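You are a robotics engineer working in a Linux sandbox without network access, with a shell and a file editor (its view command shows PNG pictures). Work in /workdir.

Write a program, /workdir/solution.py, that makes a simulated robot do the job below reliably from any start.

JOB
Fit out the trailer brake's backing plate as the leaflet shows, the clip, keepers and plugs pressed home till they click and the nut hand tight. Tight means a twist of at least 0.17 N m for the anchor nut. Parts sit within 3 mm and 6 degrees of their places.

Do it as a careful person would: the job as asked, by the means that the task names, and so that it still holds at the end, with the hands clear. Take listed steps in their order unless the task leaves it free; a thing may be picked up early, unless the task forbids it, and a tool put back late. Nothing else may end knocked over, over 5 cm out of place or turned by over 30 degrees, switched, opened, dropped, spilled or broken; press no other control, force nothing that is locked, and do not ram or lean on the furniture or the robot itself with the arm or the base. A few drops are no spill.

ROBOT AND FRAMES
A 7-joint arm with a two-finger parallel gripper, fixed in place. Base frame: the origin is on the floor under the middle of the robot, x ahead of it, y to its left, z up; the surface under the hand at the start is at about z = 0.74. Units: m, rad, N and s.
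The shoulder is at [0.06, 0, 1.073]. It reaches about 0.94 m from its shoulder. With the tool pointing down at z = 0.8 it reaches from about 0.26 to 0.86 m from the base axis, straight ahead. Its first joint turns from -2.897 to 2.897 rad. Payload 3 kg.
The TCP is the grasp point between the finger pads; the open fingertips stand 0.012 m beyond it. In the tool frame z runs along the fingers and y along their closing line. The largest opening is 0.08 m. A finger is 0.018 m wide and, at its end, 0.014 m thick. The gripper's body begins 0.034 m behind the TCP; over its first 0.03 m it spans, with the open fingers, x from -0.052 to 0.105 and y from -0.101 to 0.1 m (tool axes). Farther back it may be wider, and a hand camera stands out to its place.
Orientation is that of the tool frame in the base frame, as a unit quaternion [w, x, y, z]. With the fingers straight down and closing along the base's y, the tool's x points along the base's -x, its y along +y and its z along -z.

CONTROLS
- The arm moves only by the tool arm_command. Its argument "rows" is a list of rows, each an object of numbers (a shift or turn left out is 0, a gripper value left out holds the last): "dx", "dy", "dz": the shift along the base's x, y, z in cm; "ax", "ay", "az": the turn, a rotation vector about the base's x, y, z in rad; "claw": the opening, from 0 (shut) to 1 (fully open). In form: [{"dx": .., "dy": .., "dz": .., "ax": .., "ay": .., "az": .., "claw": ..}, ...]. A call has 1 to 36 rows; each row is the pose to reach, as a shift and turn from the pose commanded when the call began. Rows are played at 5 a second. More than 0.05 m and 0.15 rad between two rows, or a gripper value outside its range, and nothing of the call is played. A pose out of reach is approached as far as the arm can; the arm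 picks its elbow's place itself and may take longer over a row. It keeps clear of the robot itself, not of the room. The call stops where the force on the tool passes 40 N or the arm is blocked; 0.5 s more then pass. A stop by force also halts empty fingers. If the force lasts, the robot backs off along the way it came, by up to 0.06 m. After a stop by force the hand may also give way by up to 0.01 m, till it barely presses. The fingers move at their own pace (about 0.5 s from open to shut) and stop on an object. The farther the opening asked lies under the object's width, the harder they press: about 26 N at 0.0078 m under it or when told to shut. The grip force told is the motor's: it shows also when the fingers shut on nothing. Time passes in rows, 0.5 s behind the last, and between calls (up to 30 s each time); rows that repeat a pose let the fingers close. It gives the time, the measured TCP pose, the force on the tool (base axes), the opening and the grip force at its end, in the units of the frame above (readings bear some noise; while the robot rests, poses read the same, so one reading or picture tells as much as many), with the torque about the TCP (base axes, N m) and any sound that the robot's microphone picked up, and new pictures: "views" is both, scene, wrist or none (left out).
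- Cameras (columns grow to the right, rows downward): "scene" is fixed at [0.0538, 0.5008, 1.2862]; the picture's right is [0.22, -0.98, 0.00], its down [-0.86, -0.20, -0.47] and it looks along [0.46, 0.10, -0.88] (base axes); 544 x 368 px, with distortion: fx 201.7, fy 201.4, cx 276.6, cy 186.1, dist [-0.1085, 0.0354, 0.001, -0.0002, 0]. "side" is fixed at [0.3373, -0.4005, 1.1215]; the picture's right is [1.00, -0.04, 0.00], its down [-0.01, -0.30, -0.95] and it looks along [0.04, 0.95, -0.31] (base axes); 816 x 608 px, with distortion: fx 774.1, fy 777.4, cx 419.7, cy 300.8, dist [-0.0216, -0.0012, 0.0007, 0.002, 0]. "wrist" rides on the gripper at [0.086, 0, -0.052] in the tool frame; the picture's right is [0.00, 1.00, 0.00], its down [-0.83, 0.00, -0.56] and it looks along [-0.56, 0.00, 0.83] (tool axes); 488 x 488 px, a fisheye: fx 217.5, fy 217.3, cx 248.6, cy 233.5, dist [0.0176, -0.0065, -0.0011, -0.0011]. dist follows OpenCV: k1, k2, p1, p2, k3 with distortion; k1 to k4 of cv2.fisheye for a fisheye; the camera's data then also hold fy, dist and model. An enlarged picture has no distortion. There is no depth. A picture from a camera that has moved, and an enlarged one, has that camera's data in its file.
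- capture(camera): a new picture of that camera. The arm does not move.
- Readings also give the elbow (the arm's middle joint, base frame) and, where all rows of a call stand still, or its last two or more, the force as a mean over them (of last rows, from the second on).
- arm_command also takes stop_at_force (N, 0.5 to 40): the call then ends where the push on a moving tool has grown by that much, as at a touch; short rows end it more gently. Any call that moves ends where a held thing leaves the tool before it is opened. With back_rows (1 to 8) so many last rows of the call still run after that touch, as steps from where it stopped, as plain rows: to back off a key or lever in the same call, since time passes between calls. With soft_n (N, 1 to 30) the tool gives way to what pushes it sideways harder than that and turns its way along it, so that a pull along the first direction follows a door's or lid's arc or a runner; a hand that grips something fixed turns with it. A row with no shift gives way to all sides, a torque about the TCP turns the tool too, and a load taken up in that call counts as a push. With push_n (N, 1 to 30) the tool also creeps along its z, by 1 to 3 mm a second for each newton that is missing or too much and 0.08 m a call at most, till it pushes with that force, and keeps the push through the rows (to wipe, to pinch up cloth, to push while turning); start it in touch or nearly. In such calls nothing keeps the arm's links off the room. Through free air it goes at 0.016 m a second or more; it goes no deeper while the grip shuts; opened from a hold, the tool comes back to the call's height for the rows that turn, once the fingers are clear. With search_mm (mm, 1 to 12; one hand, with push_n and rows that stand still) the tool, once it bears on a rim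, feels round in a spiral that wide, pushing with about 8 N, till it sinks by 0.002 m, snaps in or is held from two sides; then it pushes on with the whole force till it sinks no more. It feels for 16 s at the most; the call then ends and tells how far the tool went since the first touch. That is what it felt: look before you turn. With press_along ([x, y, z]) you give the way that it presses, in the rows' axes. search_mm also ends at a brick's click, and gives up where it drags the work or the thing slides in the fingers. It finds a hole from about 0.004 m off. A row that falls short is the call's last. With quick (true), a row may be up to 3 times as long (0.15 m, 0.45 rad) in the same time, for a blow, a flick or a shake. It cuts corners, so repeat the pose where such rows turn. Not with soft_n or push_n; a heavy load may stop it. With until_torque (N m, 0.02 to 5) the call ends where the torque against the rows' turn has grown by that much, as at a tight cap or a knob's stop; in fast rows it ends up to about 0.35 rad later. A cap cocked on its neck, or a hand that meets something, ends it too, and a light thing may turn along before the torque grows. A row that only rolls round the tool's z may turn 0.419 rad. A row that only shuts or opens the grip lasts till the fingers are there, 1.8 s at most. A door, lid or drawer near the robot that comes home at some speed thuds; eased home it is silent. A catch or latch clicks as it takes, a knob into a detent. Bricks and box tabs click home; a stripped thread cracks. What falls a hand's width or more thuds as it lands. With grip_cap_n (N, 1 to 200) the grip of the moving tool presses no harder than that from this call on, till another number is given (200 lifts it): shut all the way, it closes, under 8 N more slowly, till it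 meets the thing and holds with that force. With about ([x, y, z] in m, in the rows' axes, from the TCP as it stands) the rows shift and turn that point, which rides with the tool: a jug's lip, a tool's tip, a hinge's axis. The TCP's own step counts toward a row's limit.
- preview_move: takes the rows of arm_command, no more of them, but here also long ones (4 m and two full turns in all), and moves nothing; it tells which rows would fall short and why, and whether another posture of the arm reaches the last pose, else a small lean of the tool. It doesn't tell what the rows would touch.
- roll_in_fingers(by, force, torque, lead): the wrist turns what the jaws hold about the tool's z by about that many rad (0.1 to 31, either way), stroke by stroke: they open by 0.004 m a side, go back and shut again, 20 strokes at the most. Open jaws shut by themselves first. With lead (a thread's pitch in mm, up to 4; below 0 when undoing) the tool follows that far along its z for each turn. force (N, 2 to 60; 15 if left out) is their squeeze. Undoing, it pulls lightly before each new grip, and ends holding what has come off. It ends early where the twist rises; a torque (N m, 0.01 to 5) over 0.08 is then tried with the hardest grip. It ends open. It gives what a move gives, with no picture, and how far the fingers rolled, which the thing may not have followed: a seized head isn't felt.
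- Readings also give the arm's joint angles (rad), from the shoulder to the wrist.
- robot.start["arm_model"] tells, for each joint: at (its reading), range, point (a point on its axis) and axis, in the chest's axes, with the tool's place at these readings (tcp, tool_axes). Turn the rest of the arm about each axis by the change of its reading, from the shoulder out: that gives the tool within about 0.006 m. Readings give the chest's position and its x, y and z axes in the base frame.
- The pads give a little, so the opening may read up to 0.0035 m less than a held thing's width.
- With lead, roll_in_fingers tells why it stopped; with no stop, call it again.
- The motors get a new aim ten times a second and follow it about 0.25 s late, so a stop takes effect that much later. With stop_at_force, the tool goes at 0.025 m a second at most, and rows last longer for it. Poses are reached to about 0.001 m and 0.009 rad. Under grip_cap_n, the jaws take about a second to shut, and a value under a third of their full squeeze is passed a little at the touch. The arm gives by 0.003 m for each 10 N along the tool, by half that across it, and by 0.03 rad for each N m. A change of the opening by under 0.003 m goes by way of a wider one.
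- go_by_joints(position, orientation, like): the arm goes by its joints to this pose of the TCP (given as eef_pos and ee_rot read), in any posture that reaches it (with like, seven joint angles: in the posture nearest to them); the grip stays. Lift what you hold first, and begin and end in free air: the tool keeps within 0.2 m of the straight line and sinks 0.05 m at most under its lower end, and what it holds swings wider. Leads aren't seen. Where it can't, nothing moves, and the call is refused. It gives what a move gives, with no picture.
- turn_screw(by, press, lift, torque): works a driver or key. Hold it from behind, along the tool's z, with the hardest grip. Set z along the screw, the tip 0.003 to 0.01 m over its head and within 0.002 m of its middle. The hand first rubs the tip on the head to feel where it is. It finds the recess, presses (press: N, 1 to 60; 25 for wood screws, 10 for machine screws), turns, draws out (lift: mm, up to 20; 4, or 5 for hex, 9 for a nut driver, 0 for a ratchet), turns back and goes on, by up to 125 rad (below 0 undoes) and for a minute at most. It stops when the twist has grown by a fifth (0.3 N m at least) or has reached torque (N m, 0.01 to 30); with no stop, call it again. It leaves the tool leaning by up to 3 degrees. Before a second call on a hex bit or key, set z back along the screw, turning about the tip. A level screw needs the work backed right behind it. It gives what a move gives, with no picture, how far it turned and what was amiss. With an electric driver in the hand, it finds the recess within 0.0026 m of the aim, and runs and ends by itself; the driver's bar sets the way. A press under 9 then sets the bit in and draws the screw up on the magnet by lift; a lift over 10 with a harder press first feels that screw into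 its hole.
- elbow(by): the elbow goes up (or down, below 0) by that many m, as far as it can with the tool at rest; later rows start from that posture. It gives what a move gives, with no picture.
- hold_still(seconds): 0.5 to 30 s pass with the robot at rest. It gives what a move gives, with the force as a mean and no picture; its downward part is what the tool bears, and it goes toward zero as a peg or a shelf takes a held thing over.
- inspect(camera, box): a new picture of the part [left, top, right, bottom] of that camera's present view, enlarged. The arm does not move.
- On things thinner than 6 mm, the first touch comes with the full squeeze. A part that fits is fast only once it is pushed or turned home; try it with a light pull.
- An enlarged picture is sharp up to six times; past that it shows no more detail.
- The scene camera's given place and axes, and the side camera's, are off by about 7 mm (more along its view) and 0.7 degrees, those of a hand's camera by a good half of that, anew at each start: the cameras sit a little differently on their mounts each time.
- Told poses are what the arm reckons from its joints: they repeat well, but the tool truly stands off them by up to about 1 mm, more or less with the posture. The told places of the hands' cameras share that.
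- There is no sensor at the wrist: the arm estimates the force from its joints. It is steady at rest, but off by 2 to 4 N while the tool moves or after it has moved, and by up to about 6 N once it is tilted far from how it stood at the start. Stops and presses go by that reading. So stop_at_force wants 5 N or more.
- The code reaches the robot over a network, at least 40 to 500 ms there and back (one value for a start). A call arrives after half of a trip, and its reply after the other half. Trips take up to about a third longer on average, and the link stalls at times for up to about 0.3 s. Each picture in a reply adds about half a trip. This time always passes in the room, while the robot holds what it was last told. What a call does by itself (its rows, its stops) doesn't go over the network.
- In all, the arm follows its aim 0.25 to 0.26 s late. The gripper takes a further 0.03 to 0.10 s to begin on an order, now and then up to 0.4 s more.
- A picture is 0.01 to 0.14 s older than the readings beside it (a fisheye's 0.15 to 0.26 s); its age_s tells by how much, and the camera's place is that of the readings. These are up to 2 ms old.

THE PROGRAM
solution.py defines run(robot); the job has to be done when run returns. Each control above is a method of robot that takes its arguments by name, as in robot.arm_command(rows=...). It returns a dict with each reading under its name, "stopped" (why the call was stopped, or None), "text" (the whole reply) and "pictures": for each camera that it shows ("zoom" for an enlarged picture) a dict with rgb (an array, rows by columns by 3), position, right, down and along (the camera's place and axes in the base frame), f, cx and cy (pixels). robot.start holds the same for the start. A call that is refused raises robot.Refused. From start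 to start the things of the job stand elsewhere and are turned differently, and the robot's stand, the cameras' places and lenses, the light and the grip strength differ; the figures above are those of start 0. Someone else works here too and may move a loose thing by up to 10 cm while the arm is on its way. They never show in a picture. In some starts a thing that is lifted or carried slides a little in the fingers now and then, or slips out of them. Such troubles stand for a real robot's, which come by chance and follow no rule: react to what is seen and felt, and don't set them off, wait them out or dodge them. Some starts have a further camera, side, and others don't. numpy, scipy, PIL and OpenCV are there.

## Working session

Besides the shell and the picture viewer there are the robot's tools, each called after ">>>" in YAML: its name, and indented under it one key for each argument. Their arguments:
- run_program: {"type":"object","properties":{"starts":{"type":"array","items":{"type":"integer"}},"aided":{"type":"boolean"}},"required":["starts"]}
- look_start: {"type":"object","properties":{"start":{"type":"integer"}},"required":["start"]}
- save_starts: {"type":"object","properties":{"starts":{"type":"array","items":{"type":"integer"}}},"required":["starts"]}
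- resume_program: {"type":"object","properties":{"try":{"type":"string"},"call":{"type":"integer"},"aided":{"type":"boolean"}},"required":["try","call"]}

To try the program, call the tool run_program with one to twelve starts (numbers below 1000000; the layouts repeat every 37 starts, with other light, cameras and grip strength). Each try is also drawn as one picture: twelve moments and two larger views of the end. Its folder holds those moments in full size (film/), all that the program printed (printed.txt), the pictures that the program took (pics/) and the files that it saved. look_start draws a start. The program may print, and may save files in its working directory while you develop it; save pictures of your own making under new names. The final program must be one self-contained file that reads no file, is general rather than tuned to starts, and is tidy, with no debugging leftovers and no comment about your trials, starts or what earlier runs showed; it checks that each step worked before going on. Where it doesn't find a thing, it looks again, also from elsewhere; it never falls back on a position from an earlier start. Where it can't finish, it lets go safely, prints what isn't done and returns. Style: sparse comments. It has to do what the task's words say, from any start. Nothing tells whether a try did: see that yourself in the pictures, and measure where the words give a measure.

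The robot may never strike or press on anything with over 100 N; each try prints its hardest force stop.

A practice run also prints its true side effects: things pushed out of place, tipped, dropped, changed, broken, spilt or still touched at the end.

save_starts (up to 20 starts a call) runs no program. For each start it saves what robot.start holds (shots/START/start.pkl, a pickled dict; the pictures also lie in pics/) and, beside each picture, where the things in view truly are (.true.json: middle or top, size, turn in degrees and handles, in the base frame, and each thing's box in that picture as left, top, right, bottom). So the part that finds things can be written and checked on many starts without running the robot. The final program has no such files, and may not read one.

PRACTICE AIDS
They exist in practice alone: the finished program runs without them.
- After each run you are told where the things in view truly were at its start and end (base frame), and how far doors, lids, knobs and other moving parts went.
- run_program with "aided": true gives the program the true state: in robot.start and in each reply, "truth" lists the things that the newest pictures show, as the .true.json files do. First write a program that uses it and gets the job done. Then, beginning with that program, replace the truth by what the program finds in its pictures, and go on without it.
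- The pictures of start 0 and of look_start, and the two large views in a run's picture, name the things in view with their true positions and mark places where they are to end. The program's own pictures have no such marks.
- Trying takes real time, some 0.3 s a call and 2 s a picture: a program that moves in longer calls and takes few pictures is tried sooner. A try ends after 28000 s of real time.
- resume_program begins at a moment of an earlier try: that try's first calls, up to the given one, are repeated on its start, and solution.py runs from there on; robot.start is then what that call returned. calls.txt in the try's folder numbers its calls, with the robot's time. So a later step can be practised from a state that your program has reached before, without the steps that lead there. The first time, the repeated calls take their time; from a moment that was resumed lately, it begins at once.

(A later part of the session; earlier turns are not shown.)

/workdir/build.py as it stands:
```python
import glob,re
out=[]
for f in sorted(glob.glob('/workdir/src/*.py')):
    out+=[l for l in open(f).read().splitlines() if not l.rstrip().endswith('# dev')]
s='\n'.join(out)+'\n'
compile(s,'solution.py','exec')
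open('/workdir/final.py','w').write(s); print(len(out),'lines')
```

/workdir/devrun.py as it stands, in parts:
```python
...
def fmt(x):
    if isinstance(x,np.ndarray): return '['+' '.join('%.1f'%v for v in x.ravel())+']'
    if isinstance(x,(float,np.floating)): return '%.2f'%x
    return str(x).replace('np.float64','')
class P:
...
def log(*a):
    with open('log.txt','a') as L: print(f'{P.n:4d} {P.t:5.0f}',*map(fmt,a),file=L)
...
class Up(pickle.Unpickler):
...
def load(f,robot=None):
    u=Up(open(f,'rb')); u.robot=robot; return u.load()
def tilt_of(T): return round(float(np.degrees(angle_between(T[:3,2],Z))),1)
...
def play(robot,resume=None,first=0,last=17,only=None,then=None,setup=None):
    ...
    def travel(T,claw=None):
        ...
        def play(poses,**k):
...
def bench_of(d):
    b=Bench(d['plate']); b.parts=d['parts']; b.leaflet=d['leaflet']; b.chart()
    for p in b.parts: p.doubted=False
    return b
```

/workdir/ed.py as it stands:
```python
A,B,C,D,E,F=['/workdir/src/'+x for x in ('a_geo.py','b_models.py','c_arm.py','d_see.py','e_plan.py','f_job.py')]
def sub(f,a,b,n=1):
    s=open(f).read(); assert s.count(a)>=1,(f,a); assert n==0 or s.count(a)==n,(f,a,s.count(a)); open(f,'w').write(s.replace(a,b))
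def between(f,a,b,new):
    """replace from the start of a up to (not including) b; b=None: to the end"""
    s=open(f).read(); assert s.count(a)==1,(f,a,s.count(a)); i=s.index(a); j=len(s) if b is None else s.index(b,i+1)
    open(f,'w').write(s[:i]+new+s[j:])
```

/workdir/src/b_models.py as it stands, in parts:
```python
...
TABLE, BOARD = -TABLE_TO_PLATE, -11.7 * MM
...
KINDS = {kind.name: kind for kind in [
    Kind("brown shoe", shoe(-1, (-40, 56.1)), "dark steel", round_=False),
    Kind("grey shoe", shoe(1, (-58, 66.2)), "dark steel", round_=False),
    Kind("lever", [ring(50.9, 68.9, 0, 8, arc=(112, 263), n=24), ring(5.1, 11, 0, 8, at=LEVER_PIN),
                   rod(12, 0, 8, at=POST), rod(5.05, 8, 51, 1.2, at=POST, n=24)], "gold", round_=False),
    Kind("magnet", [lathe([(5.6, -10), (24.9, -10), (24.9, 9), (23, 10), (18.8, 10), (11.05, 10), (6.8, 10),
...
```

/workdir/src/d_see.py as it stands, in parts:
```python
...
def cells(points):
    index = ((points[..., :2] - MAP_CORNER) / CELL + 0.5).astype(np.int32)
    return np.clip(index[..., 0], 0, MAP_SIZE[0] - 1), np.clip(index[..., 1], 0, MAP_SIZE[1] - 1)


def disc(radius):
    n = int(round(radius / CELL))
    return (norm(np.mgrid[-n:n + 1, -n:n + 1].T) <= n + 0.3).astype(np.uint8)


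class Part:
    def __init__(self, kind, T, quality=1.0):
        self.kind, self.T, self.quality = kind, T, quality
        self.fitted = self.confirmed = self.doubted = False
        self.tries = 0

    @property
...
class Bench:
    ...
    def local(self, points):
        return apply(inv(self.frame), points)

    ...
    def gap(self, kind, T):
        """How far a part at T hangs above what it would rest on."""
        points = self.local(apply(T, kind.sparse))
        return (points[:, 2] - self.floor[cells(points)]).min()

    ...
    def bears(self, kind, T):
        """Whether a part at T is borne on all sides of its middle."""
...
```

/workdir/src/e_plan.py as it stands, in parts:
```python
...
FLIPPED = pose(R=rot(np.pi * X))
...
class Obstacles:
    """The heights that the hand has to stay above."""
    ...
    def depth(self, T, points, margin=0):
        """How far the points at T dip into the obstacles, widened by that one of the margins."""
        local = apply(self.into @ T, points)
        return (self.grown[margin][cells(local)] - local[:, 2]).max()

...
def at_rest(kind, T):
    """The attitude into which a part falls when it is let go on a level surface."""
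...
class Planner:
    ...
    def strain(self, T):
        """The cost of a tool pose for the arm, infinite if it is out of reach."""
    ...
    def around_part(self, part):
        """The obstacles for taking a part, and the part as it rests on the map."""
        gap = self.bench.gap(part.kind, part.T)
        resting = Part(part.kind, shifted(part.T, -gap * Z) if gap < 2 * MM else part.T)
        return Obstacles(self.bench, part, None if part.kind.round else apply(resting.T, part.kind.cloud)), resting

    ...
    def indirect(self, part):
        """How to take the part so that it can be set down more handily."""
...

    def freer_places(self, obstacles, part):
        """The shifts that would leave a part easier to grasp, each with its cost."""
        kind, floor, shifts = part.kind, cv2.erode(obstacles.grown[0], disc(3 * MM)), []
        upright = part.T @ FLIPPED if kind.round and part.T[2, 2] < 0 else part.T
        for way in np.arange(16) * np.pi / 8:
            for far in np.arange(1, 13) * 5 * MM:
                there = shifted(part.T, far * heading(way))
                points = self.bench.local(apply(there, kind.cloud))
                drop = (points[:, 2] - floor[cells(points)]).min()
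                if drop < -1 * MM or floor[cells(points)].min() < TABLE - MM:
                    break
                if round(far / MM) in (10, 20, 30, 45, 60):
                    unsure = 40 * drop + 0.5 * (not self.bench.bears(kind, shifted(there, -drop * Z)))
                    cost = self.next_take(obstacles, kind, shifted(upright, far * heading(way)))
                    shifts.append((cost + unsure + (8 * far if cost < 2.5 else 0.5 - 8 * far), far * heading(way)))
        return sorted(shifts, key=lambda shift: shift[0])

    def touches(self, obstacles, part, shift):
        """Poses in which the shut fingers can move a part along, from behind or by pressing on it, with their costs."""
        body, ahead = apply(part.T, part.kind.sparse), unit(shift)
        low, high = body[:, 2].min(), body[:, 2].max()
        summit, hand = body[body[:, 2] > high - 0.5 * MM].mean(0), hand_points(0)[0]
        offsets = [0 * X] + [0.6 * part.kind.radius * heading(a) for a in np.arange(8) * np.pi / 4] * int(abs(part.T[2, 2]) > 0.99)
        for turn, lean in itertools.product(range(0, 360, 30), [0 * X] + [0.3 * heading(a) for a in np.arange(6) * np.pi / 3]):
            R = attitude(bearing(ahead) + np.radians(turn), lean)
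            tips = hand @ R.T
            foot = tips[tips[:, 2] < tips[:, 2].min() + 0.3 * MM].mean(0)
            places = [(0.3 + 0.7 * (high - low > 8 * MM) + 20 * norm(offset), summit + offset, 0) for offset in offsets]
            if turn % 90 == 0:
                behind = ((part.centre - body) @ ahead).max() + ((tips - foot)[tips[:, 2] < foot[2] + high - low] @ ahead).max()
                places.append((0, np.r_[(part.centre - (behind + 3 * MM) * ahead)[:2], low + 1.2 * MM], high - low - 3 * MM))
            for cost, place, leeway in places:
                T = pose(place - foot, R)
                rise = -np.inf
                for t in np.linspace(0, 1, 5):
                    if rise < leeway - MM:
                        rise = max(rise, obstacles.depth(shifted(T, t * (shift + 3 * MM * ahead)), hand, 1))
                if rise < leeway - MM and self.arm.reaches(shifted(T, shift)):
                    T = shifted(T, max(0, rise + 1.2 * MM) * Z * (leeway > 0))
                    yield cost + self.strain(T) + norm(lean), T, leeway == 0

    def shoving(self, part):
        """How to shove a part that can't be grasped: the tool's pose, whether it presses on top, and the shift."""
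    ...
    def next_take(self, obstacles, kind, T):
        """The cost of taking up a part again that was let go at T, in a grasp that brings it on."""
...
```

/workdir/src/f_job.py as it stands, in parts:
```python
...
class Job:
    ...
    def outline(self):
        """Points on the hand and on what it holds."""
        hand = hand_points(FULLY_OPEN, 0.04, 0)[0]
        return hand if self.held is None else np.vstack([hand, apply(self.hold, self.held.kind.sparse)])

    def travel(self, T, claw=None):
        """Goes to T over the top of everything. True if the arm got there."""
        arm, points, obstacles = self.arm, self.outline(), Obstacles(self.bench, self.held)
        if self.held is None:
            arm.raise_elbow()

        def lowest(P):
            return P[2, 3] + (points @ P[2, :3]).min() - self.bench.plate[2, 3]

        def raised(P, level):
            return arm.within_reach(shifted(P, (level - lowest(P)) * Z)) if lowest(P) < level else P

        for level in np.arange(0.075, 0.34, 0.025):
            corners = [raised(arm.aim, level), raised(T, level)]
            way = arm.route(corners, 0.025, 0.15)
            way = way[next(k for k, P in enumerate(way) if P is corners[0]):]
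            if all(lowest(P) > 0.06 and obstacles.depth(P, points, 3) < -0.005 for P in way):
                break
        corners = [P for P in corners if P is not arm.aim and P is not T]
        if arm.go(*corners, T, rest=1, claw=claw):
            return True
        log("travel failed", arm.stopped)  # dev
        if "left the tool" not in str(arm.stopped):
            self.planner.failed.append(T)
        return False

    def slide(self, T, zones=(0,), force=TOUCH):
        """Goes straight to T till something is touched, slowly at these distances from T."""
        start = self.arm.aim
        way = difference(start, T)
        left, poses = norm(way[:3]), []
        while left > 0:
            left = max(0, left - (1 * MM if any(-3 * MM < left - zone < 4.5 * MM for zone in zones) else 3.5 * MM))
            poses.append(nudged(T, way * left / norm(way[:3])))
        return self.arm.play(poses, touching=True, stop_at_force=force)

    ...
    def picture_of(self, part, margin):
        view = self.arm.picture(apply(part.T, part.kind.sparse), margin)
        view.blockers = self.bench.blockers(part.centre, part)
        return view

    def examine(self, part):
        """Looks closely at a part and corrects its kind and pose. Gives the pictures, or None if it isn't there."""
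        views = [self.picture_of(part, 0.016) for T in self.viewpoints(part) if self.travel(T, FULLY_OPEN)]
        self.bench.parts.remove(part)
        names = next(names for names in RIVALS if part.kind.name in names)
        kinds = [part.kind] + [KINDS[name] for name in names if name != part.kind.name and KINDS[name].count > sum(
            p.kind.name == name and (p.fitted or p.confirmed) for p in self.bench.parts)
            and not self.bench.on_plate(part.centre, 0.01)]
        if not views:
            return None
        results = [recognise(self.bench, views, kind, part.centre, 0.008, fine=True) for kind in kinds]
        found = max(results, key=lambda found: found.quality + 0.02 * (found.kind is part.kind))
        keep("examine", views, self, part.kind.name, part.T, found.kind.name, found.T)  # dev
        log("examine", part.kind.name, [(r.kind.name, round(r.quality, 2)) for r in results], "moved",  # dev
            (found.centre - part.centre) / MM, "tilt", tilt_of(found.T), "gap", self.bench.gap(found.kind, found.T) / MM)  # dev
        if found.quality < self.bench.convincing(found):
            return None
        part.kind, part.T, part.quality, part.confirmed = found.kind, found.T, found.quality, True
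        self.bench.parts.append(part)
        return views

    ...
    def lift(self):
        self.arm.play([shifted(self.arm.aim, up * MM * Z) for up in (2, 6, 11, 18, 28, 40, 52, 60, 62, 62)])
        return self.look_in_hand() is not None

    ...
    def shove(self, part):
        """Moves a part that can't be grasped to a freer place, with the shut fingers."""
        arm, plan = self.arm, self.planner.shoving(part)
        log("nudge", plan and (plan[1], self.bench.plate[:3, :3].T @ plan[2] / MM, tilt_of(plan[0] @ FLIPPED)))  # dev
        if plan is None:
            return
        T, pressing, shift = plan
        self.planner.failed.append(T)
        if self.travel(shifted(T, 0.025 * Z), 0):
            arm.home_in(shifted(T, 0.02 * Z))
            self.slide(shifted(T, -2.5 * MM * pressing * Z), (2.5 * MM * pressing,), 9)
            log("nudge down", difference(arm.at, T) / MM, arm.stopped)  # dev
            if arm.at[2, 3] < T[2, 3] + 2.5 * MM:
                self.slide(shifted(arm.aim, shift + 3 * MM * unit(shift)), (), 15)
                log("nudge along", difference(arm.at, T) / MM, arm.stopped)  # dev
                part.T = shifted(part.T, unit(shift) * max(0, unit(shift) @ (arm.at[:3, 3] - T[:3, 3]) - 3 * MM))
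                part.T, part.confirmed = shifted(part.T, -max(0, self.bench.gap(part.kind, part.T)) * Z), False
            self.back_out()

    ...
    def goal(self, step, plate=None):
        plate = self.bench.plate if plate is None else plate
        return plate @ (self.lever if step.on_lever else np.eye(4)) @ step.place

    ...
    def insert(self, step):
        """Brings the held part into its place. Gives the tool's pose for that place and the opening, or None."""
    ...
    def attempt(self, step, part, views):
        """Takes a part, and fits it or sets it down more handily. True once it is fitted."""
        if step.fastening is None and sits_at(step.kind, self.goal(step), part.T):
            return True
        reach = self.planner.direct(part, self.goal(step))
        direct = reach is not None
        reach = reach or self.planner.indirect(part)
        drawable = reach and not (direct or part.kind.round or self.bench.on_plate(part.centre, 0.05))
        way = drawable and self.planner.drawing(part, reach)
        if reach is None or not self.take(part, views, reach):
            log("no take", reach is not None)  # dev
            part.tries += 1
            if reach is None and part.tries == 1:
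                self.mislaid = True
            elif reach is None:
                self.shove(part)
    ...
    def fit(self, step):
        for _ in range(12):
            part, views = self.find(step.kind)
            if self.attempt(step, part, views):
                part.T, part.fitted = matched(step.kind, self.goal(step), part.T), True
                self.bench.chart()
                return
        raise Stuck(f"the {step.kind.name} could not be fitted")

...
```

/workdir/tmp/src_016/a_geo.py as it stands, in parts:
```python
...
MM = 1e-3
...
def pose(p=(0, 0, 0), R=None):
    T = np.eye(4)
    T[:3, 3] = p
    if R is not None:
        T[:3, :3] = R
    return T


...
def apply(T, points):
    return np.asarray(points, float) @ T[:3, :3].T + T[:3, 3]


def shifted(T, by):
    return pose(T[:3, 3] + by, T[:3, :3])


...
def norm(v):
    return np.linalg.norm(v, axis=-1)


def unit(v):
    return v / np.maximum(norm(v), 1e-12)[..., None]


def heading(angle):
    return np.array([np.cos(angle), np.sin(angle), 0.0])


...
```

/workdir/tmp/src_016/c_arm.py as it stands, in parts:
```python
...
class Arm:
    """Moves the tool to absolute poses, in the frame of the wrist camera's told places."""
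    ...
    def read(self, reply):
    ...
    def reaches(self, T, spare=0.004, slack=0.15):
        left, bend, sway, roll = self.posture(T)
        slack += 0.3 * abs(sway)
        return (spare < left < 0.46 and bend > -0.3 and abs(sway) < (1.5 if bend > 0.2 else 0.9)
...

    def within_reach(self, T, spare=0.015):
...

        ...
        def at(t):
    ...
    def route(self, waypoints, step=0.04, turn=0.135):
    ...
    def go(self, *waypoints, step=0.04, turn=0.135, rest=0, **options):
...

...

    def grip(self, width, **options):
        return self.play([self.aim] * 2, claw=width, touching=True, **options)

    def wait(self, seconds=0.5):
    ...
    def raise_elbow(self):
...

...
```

```bash
cd /workdir && cat > e2.py <<'E'
from ed import *
between(F,'    def travel(self','    def slide(self','''    def travel(self, T, claw=None):
        """Goes to T over the top of everything, and no higher than need be with a small part. True if the arm got there."""
        arm, points, obstacles = self.arm, self.outline(), Obstacles(self.bench, self.held)
        if self.held is None:
            arm.raise_elbow()
        low = self.held is not None and self.held.kind.round
        levels = [(level, level) for level in np.arange(0.075, 0.34, 0.025)]
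        if low:
            levels += [(first, last) for last in np.arange(0.02, 0.1, 0.01) for first in (0.02, last)]

        def lowest(P):
            return P[2, 3] + (points @ P[2, :3]).min() - self.bench.plate[2, 3]

        def raised(P, level):
            return arm.within_reach(shifted(P, (level - lowest(P)) * Z)) if lowest(P) < level else P

        for first, last in sorted(set(levels), key=lambda level: level[0] + 2 * level[1]):
            corners = [raised(arm.aim, first), raised(T, last)]
            way = arm.route(corners, 0.012 if low else 0.025, 0.15)
            way = way[next(k for k, P in enumerate(way) if P is corners[0]):]
            if all(lowest(P) > (0.015 if low else 0.06) and obstacles.depth(P, points, 3) < -0.005 for P in way):
                break
        log("level", first, last) if low else None  # dev
        corners = [P for P in [corners[0]] * low + corners if P is not arm.aim and P is not T]
        if arm.go(*corners, T, rest=1, claw=claw):
            return True
        log("travel failed", arm.stopped)  # dev
        if "left the tool" not in str(arm.stopped):
            self.planner.failed.append(T)
        return False

''')
sub(F,'''        self.arm.play([shifted(self.arm.aim, up * MM * Z) for up in (2, 6, 11, 18, 28, 40, 52, 60, 62, 62)])
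''','''        rises = (2, 6, 11, 18, 26, 33, 36, 36) if self.held.kind.round else (2, 6, 11, 18, 28, 40, 52, 60, 62, 62)
        self.arm.play([shifted(self.arm.aim, rise * MM * Z) for rise in rises])
''')
sub(E,"shifted(part.T, -gap * Z) if gap < 2 * MM else part.T","shifted(part.T, -gap * Z) if -5 * MM < gap < 2 * MM else part.T")
sub(E,"low + 1.2 * MM], high - low - 3 * MM))","low + 1.2 * MM], leeway))")
sub(E,"""        offsets = [0 * X] +""","""        leeway = min(high - low - 3 * MM, 0.6 * (high - low))
        offsets = [0 * X] +""")
sub(E,"""            for cost, place, leeway in places:
                T = pose(place - foot, R)
                rise = -np.inf
                for t in np.linspace(0, 1, 5):
                    if rise < leeway - MM:
                        rise = max(rise, obstacles.depth(shifted(T, t * (shift + 3 * MM * ahead)), hand, 1))
                if rise < leeway - MM and self.arm.reaches(shifted(T, shift)):
                    T = shifted(T, max(0, rise + 1.2 * MM) * Z * (leeway > 0))
                    yield cost + self.strain(T) + norm(lean), T, leeway == 0
""","""            for cost, place, allowed in places:
                T = pose(place - foot, R)
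                rise = -np.inf
                for t in np.linspace(0, 1, 5):
                    if rise < allowed - MM:
                        rise = max(rise, obstacles.depth(shifted(T, t * (shift + 3 * MM * ahead)), hand, 1))
                if rise < allowed - MM and self.arm.reaches(shifted(T, shift)):
                    T = shifted(T, max(0, rise + 1.2 * MM) * Z * (allowed > 0))
                    yield cost + self.strain(T) + norm(lean), T, allowed == 0
""")
between(E,'    def freer_places','    def touches','''    def freer_places(self, obstacles, part):
        """The shifts that would leave a part easier to grasp, each with its cost."""
        kind, floor, shifts = part.kind, cv2.erode(obstacles.grown[0], disc(3 * MM)), []
        upright = part.T @ FLIPPED if kind.round and part.T[2, 2] < 0 else part.T
        points = self.bench.local(apply(part.T, kind.cloud))
        beyond = floor.copy()  # What the part already leans on or lies under is not in its way.
        beyond[cells(points)] = np.minimum(floor[cells(points)], points[:, 2].min())
        beyond = cv2.morphologyEx(beyond, cv2.MORPH_OPEN, np.ones((2, 2)))
        for way in np.arange(16) * np.pi / 8:
            for far in np.arange(1, 13) * 5 * MM:
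                there = shifted(part.T, far * heading(way))
                points = self.bench.local(apply(there, kind.cloud))
                if (points[:, 2] - beyond[cells(points)]).min() < -1 * MM or floor[cells(points)].min() < TABLE - MM:
                    break
                drop = (points[:, 2] - floor[cells(points)]).min()
                if round(far / MM) in (15, 20, 30, 45, 60) and drop > -1 * MM:
                    unsure = 40 * drop + 0.5 * (not self.bench.bears(kind, shifted(there, -drop * Z)))
                    cost = self.next_take(obstacles, kind, shifted(upright, far * heading(way)))
                    shifts.append((cost + unsure + (8 * far if cost < 2.5 else 0.5 - 8 * far), far * heading(way)))
        return sorted(shifts, key=lambda shift: shift[0])

''')
sub(F,'''                part.T = shifted(part.T, unit(shift) * max(0, unit(shift) @ (arm.at[:3, 3] - T[:3, 3]) - 3 * MM))
                part.T, part.confirmed = shifted(part.T, -max(0, self.bench.gap(part.kind, part.T)) * Z), False
''','''                gone = max(0, unit(shift) @ (arm.at[:3, 3] - T[:3, 3]) - 3 * MM) * (0.5 if pressing else 0.8)
                part.T, part.confirmed, part.play = shifted(part.T, gone * unit(shift)), False, 0.016
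                part.T = shifted(part.T, -max(0, self.bench.gap(part.kind, part.T)) * Z)
''')
sub(D,'self.tries = 0\n','self.tries, self.play = 0, 0.008\n')
sub(F,'self.picture_of(part, 0.016) for T','self.picture_of(part, part.play + 0.008) for T')
sub(F,'kind, part.centre, 0.008, fine=True)','kind, part.centre, part.play, fine=True)')
sub(F,'part.kind, part.T, part.quality, part.confirmed = found.kind, found.T, found.quality, True','part.kind, part.T, part.quality, part.confirmed, part.play = found.kind, found.T, found.quality, True, found.play')
sub(F,'''        reach = self.planner.direct(part, self.goal(step))
        direct = reach is not None
        reach = reach or self.planner.indirect(part)
''','''        tucked_under = part.kind.round and part.tries < 5 and self.bench.gap(part.kind, part.T) < -6 * MM
        reach = None if tucked_under else self.planner.direct(part, self.goal(step))
        direct = reach is not None
        reach = None if tucked_under else reach or self.planner.indirect(part)
''')
sub(F,'for _ in range(12):\n            part, views','for _ in range(16):\n            part, views')
E
PYTHONPATH=. python3 e2.py
cat > t19.py <<'E'
import sys,glob
from devrun import *
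class R:
    def __init__(s): s.start=pickle.load(open('shots/0/start.pkl','rb'))
for run in sys.argv[1:]:
  run=glob.glob('/workdir/runs/'+run)[0]; seen=set(); L=open(run+'/log.txt').read().splitlines()
  for l in L:
    if ' examine ' not in l: continue
    n=int(l.split()[0]); f=f'{run}/keep/{n:04d}_examine.pkl'
    if not (float(l.split()[-1])<-6 or any(m.split()[0]==str(n) and 'no take False' in m for m in L if m.strip())): continue
    if not os.path.exists(f) or float(re.findall(r'\((-?[\d.]+)\)',l)[0])<0.35: continue
    d=load(f); a=d['a']; b=bench_of(d)
    p=Part(KINDS[a[2]],a[3]); key=(a[2],tuple(np.round(b.local(p.centre)[:2]/0.02)))
    if key in seen or not p.kind.round: continue
    seen.add(key)
    b.parts.append(p); arm=Arm(R()); arm.shoulder=load(run+'/state/00.pkl')['arm']['shoulder']; pl=Planner(arm,b)
    t=time.time(); plan=pl.shoving(p)
    print(run[14:],n,a[2],fmt(b.local(p.centre)/MM),tilt_of(p.T),'gap %.0f'%(b.gap(p.kind,p.T)/MM),plan and (plan[1],fmt(b.plate[:3,:3].T@plan[2]/MM),tilt_of(plan[0]@FLIPPED),fmt(b.local(plan[0][:3,3])/MM)),'%.0fs'%(time.time()-t))
    if plan:
        p.T=at_rest(p.kind,shifted(p.T,plan[2])); p.T=shifted(p.T,-b.gap(p.kind,p.T)*Z); print('    then',fmt(b.local(p.centre)/MM),b.bears(p.kind,p.T),pl.indirect(p) is not None)
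E
OMP_NUM_THREADS=1 python3 t19.py 016_start17 016_start18 016_start21 016_start22 016_start2 016_start20 016_start15
```

```text
016_start17 711 keeper [-26.5 -75.9 9.3] 149.1 gap -35 None 0s
016_start18 276 plug [101.5 -116.7 -1.4] 49.6 gap 0 (np.False_, '[-42.4 -42.4 -0.0]', 0.0, '[125.0 -93.1 1.5]') 1s
    then [59.1 -159.1 -0.8] True True
016_start18 961 keeper [-82.3 55.8 27.8] 0.0 gap 1 (True, '[13.9 -5.7 -0.0]', 0.0, '[-82.3 56.0 44.4]') 11s
    then [-68.4 50.1 27.0] True True
016_start18 1075 washer [87.1 -32.2 24.6] 0.0 gap 1 (True, '[-20.0 -0.0 -0.0]', 0.0, '[87.0 -32.0 36.8]') 3s
    then [67.1 -32.2 23.2] True True
016_start18 1348 washer [62.8 1.9 15.8] 39.2 gap 1 (True, '[-13.9 5.7 0.0]', 0.0, '[58.4 -13.3 41.3]') 0s
    then [48.9 7.7 21.4] True True
016_start21 441 plug [36.1 67.7 11.0] 90.0 gap 0 (True, '[-31.8 -31.8 -0.0]', 17.2, '[38.2 54.6 37.4]') 1s
    then [4.2 35.9 10.6] True True
016_start21 1150 keeper [53.2 -56.6 6.8] 177.0 gap -20 (True, '[-17.2 41.6 0.0]', 17.2, '[51.4 -40.2 28.0]') 1s
    then [36.0 -15.0 5.3] True True
016_start21 1365 washer [86.6 -33.2 24.3] 0.0 gap 1 (True, '[-18.5 7.7 0.0]', 0.0, '[86.5 -33.1 36.8]') 5s
    then [68.1 -25.6 23.2] True True
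016_start22 690 seat [147.4 32.6 -8.8] 3.7 gap -1 (np.False_, '[-0.0 15.0 0.0]', 17.2, '[154.1 7.0 8.4]') 4s
    then [147.4 47.6 -9.0] True True
016_start22 962 washer [61.1 7.3 13.3] 33.2 gap 0 (True, '[-20.0 -0.0 0.0]', 0.0, '[59.4 -10.2 38.4]') 0s
    then [41.1 7.3 19.9] True True
016_start2 350 red spring [149.2 -23.8 -3.4] 84.5 gap -1 (np.False_, '[-0.1 -60.0 -0.0]', 0.0, '[149.2 11.6 9.5]') 1s
    then [149.1 -83.8 -3.2] True True
016_start2 488 keeper [169.5 41.2 -6.6] 0.0 gap -0 (np.False_, '[-15.0 0.0 0.0]', 17.2, '[195.7 29.6 4.6]') 12s
    then [154.5 41.2 -6.3] True True
```

```bash
cd /workdir && python3 build.py && cat > solution.py <<'E'
import sys; sys.path.insert(0,'/workdir')
import devrun
from devrun import *
def run(robot):
    play(robot,last=16)
E
```

```text
2313 lines
```

>>> run_program:
  starts: [23,24,17,18]

```text
start 23: the program ran to its end; ended at 666 s after 387 calls; force stops 1, the hardest at 40 N; side effects: none; picture: runs/017_start23/film.png
truly, at the start (base frame, m): curved magnet lever middle [0.471, 0.544, 0.782], turned -45.0 degrees; short green spring middle [0.311, 0.658, 0.755], turned -106.0 degrees; round brake magnet middle [0.291, 0.442, 0.759], turned -80.0 degrees; brown lined brake shoe middle [0.384, 0.612, 0.769], turned -45.0 degrees; grey lined brake shoe middle [0.796, 0.186, 0.769], turned -45.0 degrees; star wheel adjuster middle [0.936, 0.109, 0.754], turned 43.0 degrees; spring seat middle [0.766, 0.337, 0.76], turned -45.0 degrees; red hold down spring middle [0.765, 0.027, 0.76], turned 137.0 degrees; spring seat middle [0.799, 0.304, 0.76], turned -45.0 degrees; red hold down spring middle [0.497, 0.214, 0.76], turned -2.0 degrees; wide anchor washer middle [0.601, 0.17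, 0.759], turned -45.0 degrees; white magnet clip middle [0.42, 0.298, 0.756], turned 145.0 degrees; gold spring keeper middle [0.383, 0.431, 0.754], turned 80.0 degrees; rubber blanking plug middle [0.717, 0.033, 0.758], turned -149.0 degrees; gold spring keeper middle [0.53, 0.127, 0.746], turned -98.0 degrees; rubber blanking plug middle [0.571, 0.1, 0.749], turned 56.0 degrees
truly, at the end (base frame, m): curved magnet lever middle [0.548, 0.397, 0.786], turned -45.0 degrees; short green spring middle [0.527, 0.336, 0.775], turned 180.0 degrees; round brake magnet middle [0.526, 0.336, 0.791], turned -85.0 degrees; brown lined brake shoe middle [0.521, 0.432, 0.781], turned -45.0 degrees; grey lined brake shoe middle [0.624, 0.331, 0.781], turned -45.0 degrees; star wheel adjuster middle [0.495, 0.306, 0.779], turned 136.0 degrees; spring seat middle [0.499, 0.448, 0.786], turned -30.0 degrees; red hold down spring middle [0.64, 0.308, 0.8], turned 93.0 degrees; spring seat middle [0.64, 0.309, 0.786], turned -85.0 degrees; red hold down spring middle [0.499, 0.447, 0.8], turned -77.0 degrees; wide anchor washer middle [0.642, 0.45, 0.785], turned 40.0 degrees; white magnet clip middle [0.527, 0.335, 0.809], turned 140.0 degrees; gold spring keeper middle [0.639, 0.308, 0.817], turned -135.0 degrees; rubber blanking plug middle [0.6, 0.325, 0.771], turned 157.0 degrees; gold spring keeper middle [0.499, 0.448, 0.817], turned 56.0 degrees; rubber blanking plug middle [0.63, 0.368, 0.771], turned 171.0 degrees

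start 24: the program ran to its end; ended at 894 s after 541 calls; force stops 0; side effects: none; picture: runs/017_start24/film.png
truly, at the start (base frame, m): curved magnet lever middle [0.471, 0.332, 0.782], turned -45.0 degrees; short green spring middle [0.499, -0.057, 0.746], turned 162.0 degrees; round brake magnet middle [0.359, 0.541, 0.756], turned -170.0 degrees; brown lined brake shoe middle [0.384, 0.4, 0.769], turned -45.0 degrees; grey lined brake shoe middle [0.868, -0.045, 0.769], turned -46.0 degrees; star wheel adjuster middle [0.738, -0.213, 0.763], turned 87.0 degrees; spring seat middle [0.766, 0.125, 0.76], turned -45.0 degrees; red hold down spring middle [0.613, -0.166, 0.751], turned -67.0 degrees; spring seat middle [0.799, 0.092, 0.76], turned -45.0 degrees; red hold down spring middle [0.917, 0.128, 0.751], turned -131.0 degrees; wide anchor washer middle [0.601, -0.042, 0.759], turned -45.0 degrees; white magnet clip middle [0.311, 0.157, 0.751], turned 18.0 degrees; gold spring keeper middle [0.666, -0.107, 0.754], turned 133.0 degrees; rubber blanking plug middle [0.359, 0.123, 0.758], turned -30.0 degrees; gold spring keeper middle [0.748, 0.222, 0.746], turned 66.0 degrees; rubber blanking plug middle [0.436, 0.013, 0.749], turned 15.0 degrees
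truly, at the end (base frame, m): curved magnet lever middle [0.548, 0.185, 0.786], turned -45.0 degrees; short green spring middle [0.526, 0.124, 0.775], turned -173.0 degrees; round brake magnet middle [0.527, 0.124, 0.791], turned 122.0 degrees; brown lined brake shoe middle [0.522, 0.22, 0.781], turned -45.0 degrees; grey lined brake shoe middle [0.623, 0.119, 0.781], turned -45.0 degrees; star wheel adjuster middle [0.496, 0.093, 0.779], turned -45.0 degrees; spring seat middle [0.5, 0.236, 0.786], turned -39.0 degrees; red hold down spring middle [0.5, 0.236, 0.8], turned 38.0 degrees; spring seat middle [0.64, 0.096, 0.786], turned -104.0 degrees; red hold down spring middle [0.64, 0.097, 0.8], turned 123.0 degrees; wide anchor washer middle [0.642, 0.238, 0.785], turned 40.0 degrees; white magnet clip middle [0.527, 0.123, 0.809], turned -6.0 degrees; gold spring keeper middle [0.639, 0.096, 0.817], turned 123.0 degrees; rubber blanking plug middle [0.63, 0.155, 0.771], turned 85.0 degrees; gold spring keeper middle [0.499, 0.236, 0.817], turned 80.0 degrees; rubber blanking plug middle [0.6, 0.113, 0.771], turned 90.0 degrees

start 17: the program ran to its end; ended at 766 s after 455 calls; force stops 0; side effects: none; picture: runs/017_start17/film.png
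truly, at the start (base frame, m): curved magnet lever middle [0.471, 0.544, 0.782], turned -45.0 degrees; short green spring middle [0.262, 0.401, 0.746], turned 25.0 degrees; round brake magnet middle [0.328, 0.342, 0.755], turned -105.0 degrees; brown lined brake shoe middle [0.344, 0.701, 0.769], turned 84.0 degrees; grey lined brake shoe middle [0.894, 0.19, 0.766], turned -99.0 degrees; star wheel adjuster middle [0.414, 0.249, 0.754], turned 141.0 degrees; spring seat middle [0.766, 0.337, 0.76], turned -45.0 degrees; red hold down spring middle [0.694, 0.206, 0.76], turned -160.0 degrees; spring seat middle [0.799, 0.304, 0.76], turned -45.0 degrees; red hold down spring middle [0.499, 0.16, 0.749], turned -45.0 degrees; wide anchor washer middle [0.601, 0.17, 0.759], turned -45.0 degrees; white magnet clip middle [0.241, 0.456, 0.756], turned 106.0 degrees; gold spring keeper middle [0.485, 0.214, 0.754], turned -67.0 degrees; rubber blanking plug middle [0.716, 0.049, 0.758], turned -16.0 degrees; gold spring keeper middle [0.569, 0.11, 0.75], turned -150.0 degrees; rubber blanking plug middle [0.732, 0.009, 0.758], turned -126.0 degrees
truly, at the end (base frame, m): curved magnet lever middle [0.548, 0.398, 0.786], turned -45.0 degrees; short green spring middle [0.527, 0.336, 0.775], turned -19.0 degrees; round brake magnet middle [0.528, 0.336, 0.791], turned -142.0 degrees; brown lined brake shoe middle [0.522, 0.432, 0.781], turned -45.0 degrees; grey lined brake shoe middle [0.623, 0.331, 0.781], turned -45.0 degrees; star wheel adjuster middle [0.496, 0.305, 0.779], turned 135.0 degrees; spring seat middle [0.499, 0.449, 0.786], turned 170.0 degrees; red hold down spring middle [0.64, 0.308, 0.8], turned -105.0 degrees; spring seat middle [0.639,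 0.309, 0.786], turned 155.0 degrees; red hold down spring middle [0.5, 0.449, 0.8], turned -36.0 degrees; wide anchor washer middle [0.642, 0.451, 0.785], turned 40.0 degrees; white magnet clip middle [0.527, 0.336, 0.809], turned 51.0 degrees; gold spring keeper middle [0.499, 0.448, 0.817], turned -92.0 degrees; rubber blanking plug middle [0.63, 0.368, 0.771], turned 10.0 degrees; gold spring keeper middle [0.639, 0.308, 0.817], turned 144.0 degrees; rubber blanking plug middle [0.6, 0.325, 0.771], turned -41.0 degrees

start 18: the program ran to its end; ended at 772 s after 467 calls; force stops 0; side effects: none; picture: runs/017_start18/film.png
truly, at the start (base frame, m): curved magnet lever middle [0.506, 0.367, 0.782], turned -45.0 degrees; short green spring middle [0.332, 0.509, 0.75], turned -108.0 degrees; round brake magnet middle [0.399, 0.269, 0.759], turned 115.0 degrees; brown lined brake shoe middle [0.379, 0.428, 0.769], turned -45.0 degrees; grey lined brake shoe middle [0.831, 0.009, 0.769], turned -45.0 degrees; star wheel adjuster middle [0.75, -0.165, 0.763], turned 130.0 degrees; spring seat middle [0.801, 0.161, 0.76], turned -45.0 degrees; red hold down spring middle [0.779, 0.081, 0.76], turned -73.0 degrees; spring seat middle [0.834, 0.127, 0.76], turned -45.0 degrees; red hold down spring middle [0.659, -0.103, 0.76], turned -147.0 degrees; wide anchor washer middle [0.636, -0.007, 0.759], turned -45.0 degrees; white magnet clip middle [0.39, 0.123, 0.747], turned -22.0 degrees; gold spring keeper middle [0.812, -0.137, 0.754], turned -160.0 degrees; rubber blanking plug middle [0.684, -0.025, 0.758], turned -47.0 degrees; gold spring keeper middle [0.947, -0.013, 0.754], turned 68.0 degrees; rubber blanking plug middle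 [0.567, -0.047, 0.749], turned 92.0 degrees
truly, at the end (base frame, m): curved magnet lever middle [0.583, 0.22, 0.786], turned -45.0 degrees; round brake magnet middle [0.562, 0.159, 0.791], turned 60.0 degrees; brown lined brake shoe middle [0.557, 0.255, 0.781], turned -45.0 degrees; grey lined brake shoe middle [0.659, 0.154, 0.781], turned -45.0 degrees; star wheel adjuster middle [0.532, 0.128, 0.779], turned 135.0 degrees; spring seat middle [0.535, 0.272, 0.786], turned -60.0 degrees; red hold down spring middle [0.675, 0.131, 0.8], turned -118.0 degrees; spring seat middle [0.675, 0.131, 0.786], turned -100.0 degrees; red hold down spring middle [0.534, 0.272, 0.8], turned -22.0 degrees; wide anchor washer middle [0.677, 0.274, 0.785], turned 40.0 degrees; white magnet clip middle [0.562, 0.159, 0.809], turned -17.0 degrees; gold spring keeper middle [0.535, 0.272, 0.817], turned 176.0 degrees; rubber blanking plug middle [0.636, 0.148, 0.771], turned 60.0 degrees; gold spring keeper middle [0.675, 0.132, 0.817], turned -167.0 degrees; rubber blanking plug middle [0.666, 0.191, 0.771], turned -171.0 degrees; anchor nut middle [0.433, 0.098, 0.746], turned 82.0 degrees
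```

```bash
cd /workdir; cat summ.py; python3 summ.py '017*' 170 | head -90; grep -h "level" runs/017_start17/log.txt | awk '{printf "%s/%s ", $4,$5}'
```

```text
import sys,glob,re
def vec(s): return [[float(x) for x in v.split()] for v in re.findall(r'\[([-0-9. ]+)\]',s)]
for run in sorted(glob.glob(f'runs/{sys.argv[1]}'),key=lambda r:int(r.split('start')[1])):
    print('#####',run); step=''
    for l in open(run+'/log.txt'):
        l=l.rstrip(); w=l.split(); t=' '.join(w[2:])
        if '=====' in l: step=w[3]; continue
        bad=False
        if t.startswith(('lost','travel failed','take failed','no take','felt','rolled','drawn','untwisted','on plate','STUCK','DROP','TRUTH','nudge')) or 'Error' in l or 'Stuck' in l: bad=True
        elif t.startswith('examine'): bad=max(float(x) for x in re.findall(r'\((-?[0-9.]+)\)',t))<0.58
        elif t.startswith('pregrasp'): bad=float(w[3])<0.45 or float(t.split('astray')[1].split()[0])>1.7
        elif t.startswith('in hand'): v=vec(t)[0]; bad=float(w[4])<0.4 or max(map(abs,v[:3]))>2.5 or max(map(abs,v[3:]))>100
        elif t.startswith('inserted'): bad=vec(t)[0][2]>8 or (vec(t)[0][2]>1.5 and int(step) not in (3,6,7,13,14,16))
        elif t.startswith('pressed'): bad='False' in t
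        elif t.startswith('check'): bad=float(w[3])+float(w[4])<0.85 or max(map(abs,vec(t)[0][:3]))>1.5
        elif t.startswith('stock'): bad=int(w[0])>40 or w[3]!='17'; l=l[:24]
        elif t.startswith('down'): bad=abs(vec(t)[0][2])>2.5
        if bad: print(step,re.sub(r' +',' ',re.sub('; the commanded.*','',l))[:int(sys.argv[2]) if len(sys.argv)>2 else 130])
##### runs/017_start17
4  129 215 lost brown shoe [-374.1 18.4 85.3]
4  150 231 stock 17 grey
5  185 313 drawn 3.09 [1.1 0.1 2.7 -3.2 -1.7 2.7] None 8.00
##### runs/017_start18
1  68 115 travel failed stopped in row 20: the held thing left the tool
1  69 117 lost green spring [1.8 -60.2 74.2]
1  96 150 on plate [-86.8 -40.6 5.9] 0.00 0.78
1  100 166 stock 17 grey
11  325 538 in hand 0.88 [0.0 -0.0 0.2 0.1 139.1 -0.0] 16.70
11  332 552 inserted [-0.1 -0.1 9.0 -6.3 -3.2 5.1] stopped in row 13: the force on the tool changed by as much as was asked
11  333 554 inserted [0.1 0.1 3.2 1.6 -0.2 -3.2] None [-3.2 0.7 5.7]
13  366 607 lost keeper [386.5 -92.8 38.3]
13  386 625 stock 17 wash
##### runs/017_start23
##### runs/017_start24
5  166 293 drawn 15.29 [0.3 -0.6 3.9 10.0 8.9 -1.0] None 8.60
5  186 327 inserted [-0.2 -0.3 31.6 0.8 -1.1 -4.7] stopped in row 10: the force on the tool changed by as much as was asked
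12  346 603 lost red spring [320.4 -3.1 36.8]
12  367 621 stock 17 wash
13  430 739 lost keeper [261.2 -125.4 37.3]
13  451 757 stock 17 wash
13  457 769 pregrasp -0.00 shift [0.1 0.0 0.0] astray 0.15 tool tilt 0.00 hold [0.0 0.0 8.6] open 29.90
13  457 769 no take True
14  481 812 examine keeper [('keeper', (0.09))] moved [3.6 -6.0 6.3] tilt 62.00 gap 0.21
14  501 828 stock 17 wash
0.03/0.03 0.04/0.04 0.04/0.04 0.02/0.08 0.02/0.06 0.02/0.04 0.05/0.05 0.07/0.07 0.06/0.06 0.07/0.07 0.02/0.02 0.05/0.05 0.05/0.05 0.04/0.04 0.07/0.07 
```

```bash
cd /workdir && grep -n -B3 -A2 "passed\|40 N" runs/017_start23/calls.log | cut -c1-420 | head -20; sed -n '/===== 11/,/===== 12/p' runs/017_start18/log.txt | cut -c1-150; cat runs/017_start23/printed.txt | head
```

```text
235-235 412.70 arm_command {'rows': 2} [496.0 305.2 814.0] [-0.5 0.0 -1.6] 0.0054 30.8 [0.83, 0.42, -0.2, 2.27, 0.17, 0.47, -0.29] ['cmd', '[-0.2 -0.1 -0.1]', 'err', '[0.3 0.3 -0.2]']
236-236 413.80 arm_command {'rows': 2} [495.5 304.6 814.2] [0.7 0.0 -1.6] 0.0054 30.8 [0.82, 0.42, -0.19, 2.28, 0.18, 0.46, -0.3] ['cmd', '[-0.3 -0.3 0.2]', 'err', '[-0.2 -0.3 -0.0]']
237-237 418.10 arm_command {'rows': 18, 'stop_at_force': 7} [495.7 305.0 798.0] [-0.3 0.3 2.5] 0.0054 30.7 [0.81, 0.46, -0.18, 2.27, 0.19, 0.42, -0.31] ['cmd', '[0.2 0.3 -17.4]', 'err', '[0.0 0.1 1.2]']
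238:238 419.10 arm_command {'rows': 2} [495.6 304.7 797.9] [-0.4 0.1 1.0] 0.0177 0.0 [0.81, 0.46, -0.18, 2.27, 0.2, 0.42, -0.31] ['cmd', '[0.0 0.0 0.0]', 'err', '[-0.1 -0.3 -0.1]', 'stopped in row 1: the force on the tool passed its limit at 40 N (the readings are from after the stop); the commanded pose is now the measured one']
239-239 421.20 arm_command {'rows': 7} [495.8 304.7 843.1] [-0.6 0.1 -0.5] 0.0136 0.0 [0.83, 0.35, -0.2, 2.29, 0.14, 0.51, -0.28] ['cmd', '[0.1 -0.1 45.0]', 'err', '[0.1 0.1 0.2]']
240-240 421.20 inspect {'camera': 'wrist'}
 314   522 ===== 11 red spring cpu 58.77
 318   529 examine red spring [('red spring', (0.81))] moved [0.3 0.3 0.2] tilt 0.00 gap 0.19
 320   531 pregrasp 0.75 shift [0.2 -0.1 -0.2] astray 0.11 tool tilt 0.00 hold [0.0 0.0 2.0] open 24.90
 323   536 gripped [-0.0 1.0 0.7 6.2 -0.2 -0.5] 16.70 16.90 [1.3 -0.1 2.3]
 325   538 in hand 0.88 [0.0 -0.0 0.2 0.1 139.1 -0.0] 16.70
 325   538 level 0.05 0.05
 327   544 in hand 0.81 [-0.1 0.1 -0.1 0.1 -2.6 -0.0] 16.70
 328   544 sight [0.1 0.2 -0.4 -0.1 0.3 -0.3]
 331   548 aligned [-0.4 0.5 0.1 6.3 -0.7 3.8] early 0.00
 332   552 inserted [-0.1 -0.1 9.0 -6.3 -3.2 5.1] stopped in row 13: the force on the tool changed by as much as was asked; the commanded pose now lie
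 333   554 inserted [0.1 0.1 3.2 1.6 -0.2 -3.2] None [-3.2 0.7 5.7]
 336   557 check 0.58 0.93 [-0.2 0.9 1.1 0.4 0.0 -0.0]
 336   557 ===== 12 red spring cpu 60.43
```

```bash
cd /workdir && for f in $(grep -l "passed its limit" runs/01[2-7]*/calls.log); do d=$(dirname $f); grep "passed its limit" $f | while read l; do n=$(echo $l | cut -d' ' -f1); echo $d $(awk -v n=$n '$1<=n && /=====/{s=$4" "$5" "$6} END{print s}' $d/log.txt) "|" $(echo $l | cut -c1-110) $(echo $l | grep -o "limit at [0-9]* N"); done; done
```

```text
runs/014_start6 10 seat cpu | 268 537.50 arm_command {'rows': 2} [461.9 414.2 795.3] [-0.1 -0.5 0.6] 0.0322 0.0 [1.4, 0.65, -0.58, 2.07, 0.6 limit at 40 N
runs/014_start9 0 lever cpu | 68 116.30 arm_command {'rows': 2} [341.0 373.5 773.9] [-0.5 -0.5 1.2] 0.0263 0.1 [1.11, 0.41, -0.14, 2.46, 0.2 limit at 40 N
runs/016_start21 8 adjuster cpu | 886 1497.90 arm_command {'rows': 2} [531.8 335.7 782.1] [0.9 -0.2 -0.2] 0.0055 37.4 [0.75, 0.58, -0.13, 2.08, limit at 40 N
runs/017_start23 8 adjuster cpu | 238 419.10 arm_command {'rows': 2} [495.6 304.7 797.9] [-0.4 0.1 1.0] 0.0177 0.0 [0.81, 0.46, -0.18, 2.27, 0.2 limit at 40 N
```

```bash
cd /workdir && cat > e3.py <<'E'
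from ed import *
sub(C,'''    def grip(self, width, **options):
        return self.play([self.aim] * 2, claw=width, touching=True, **options)
''','''    def grip(self, width):
        for _ in range(2):
            if self.play([self.aim] * 2, claw=width, touching=True):
                break
''')
E
PYTHONPATH=. python3 e3.py; grep -n "\.grip(" src/*.py | cut -c1-120; python3 build.py && cat > solution.py <<'E'
import sys; sys.path.insert(0,'/workdir')
import devrun
from devrun import *
def run(robot):
    play(robot)
E
```

```text
src/f_job.py:296:            arm.grip(0)
src/f_job.py:301:            arm.grip(reach.opening)
src/f_job.py:338:        self.arm.grip(max(opening, self.arm.opening + 6.3 * MM * (self.arm.squeeze > 5)))
2315 lines
```

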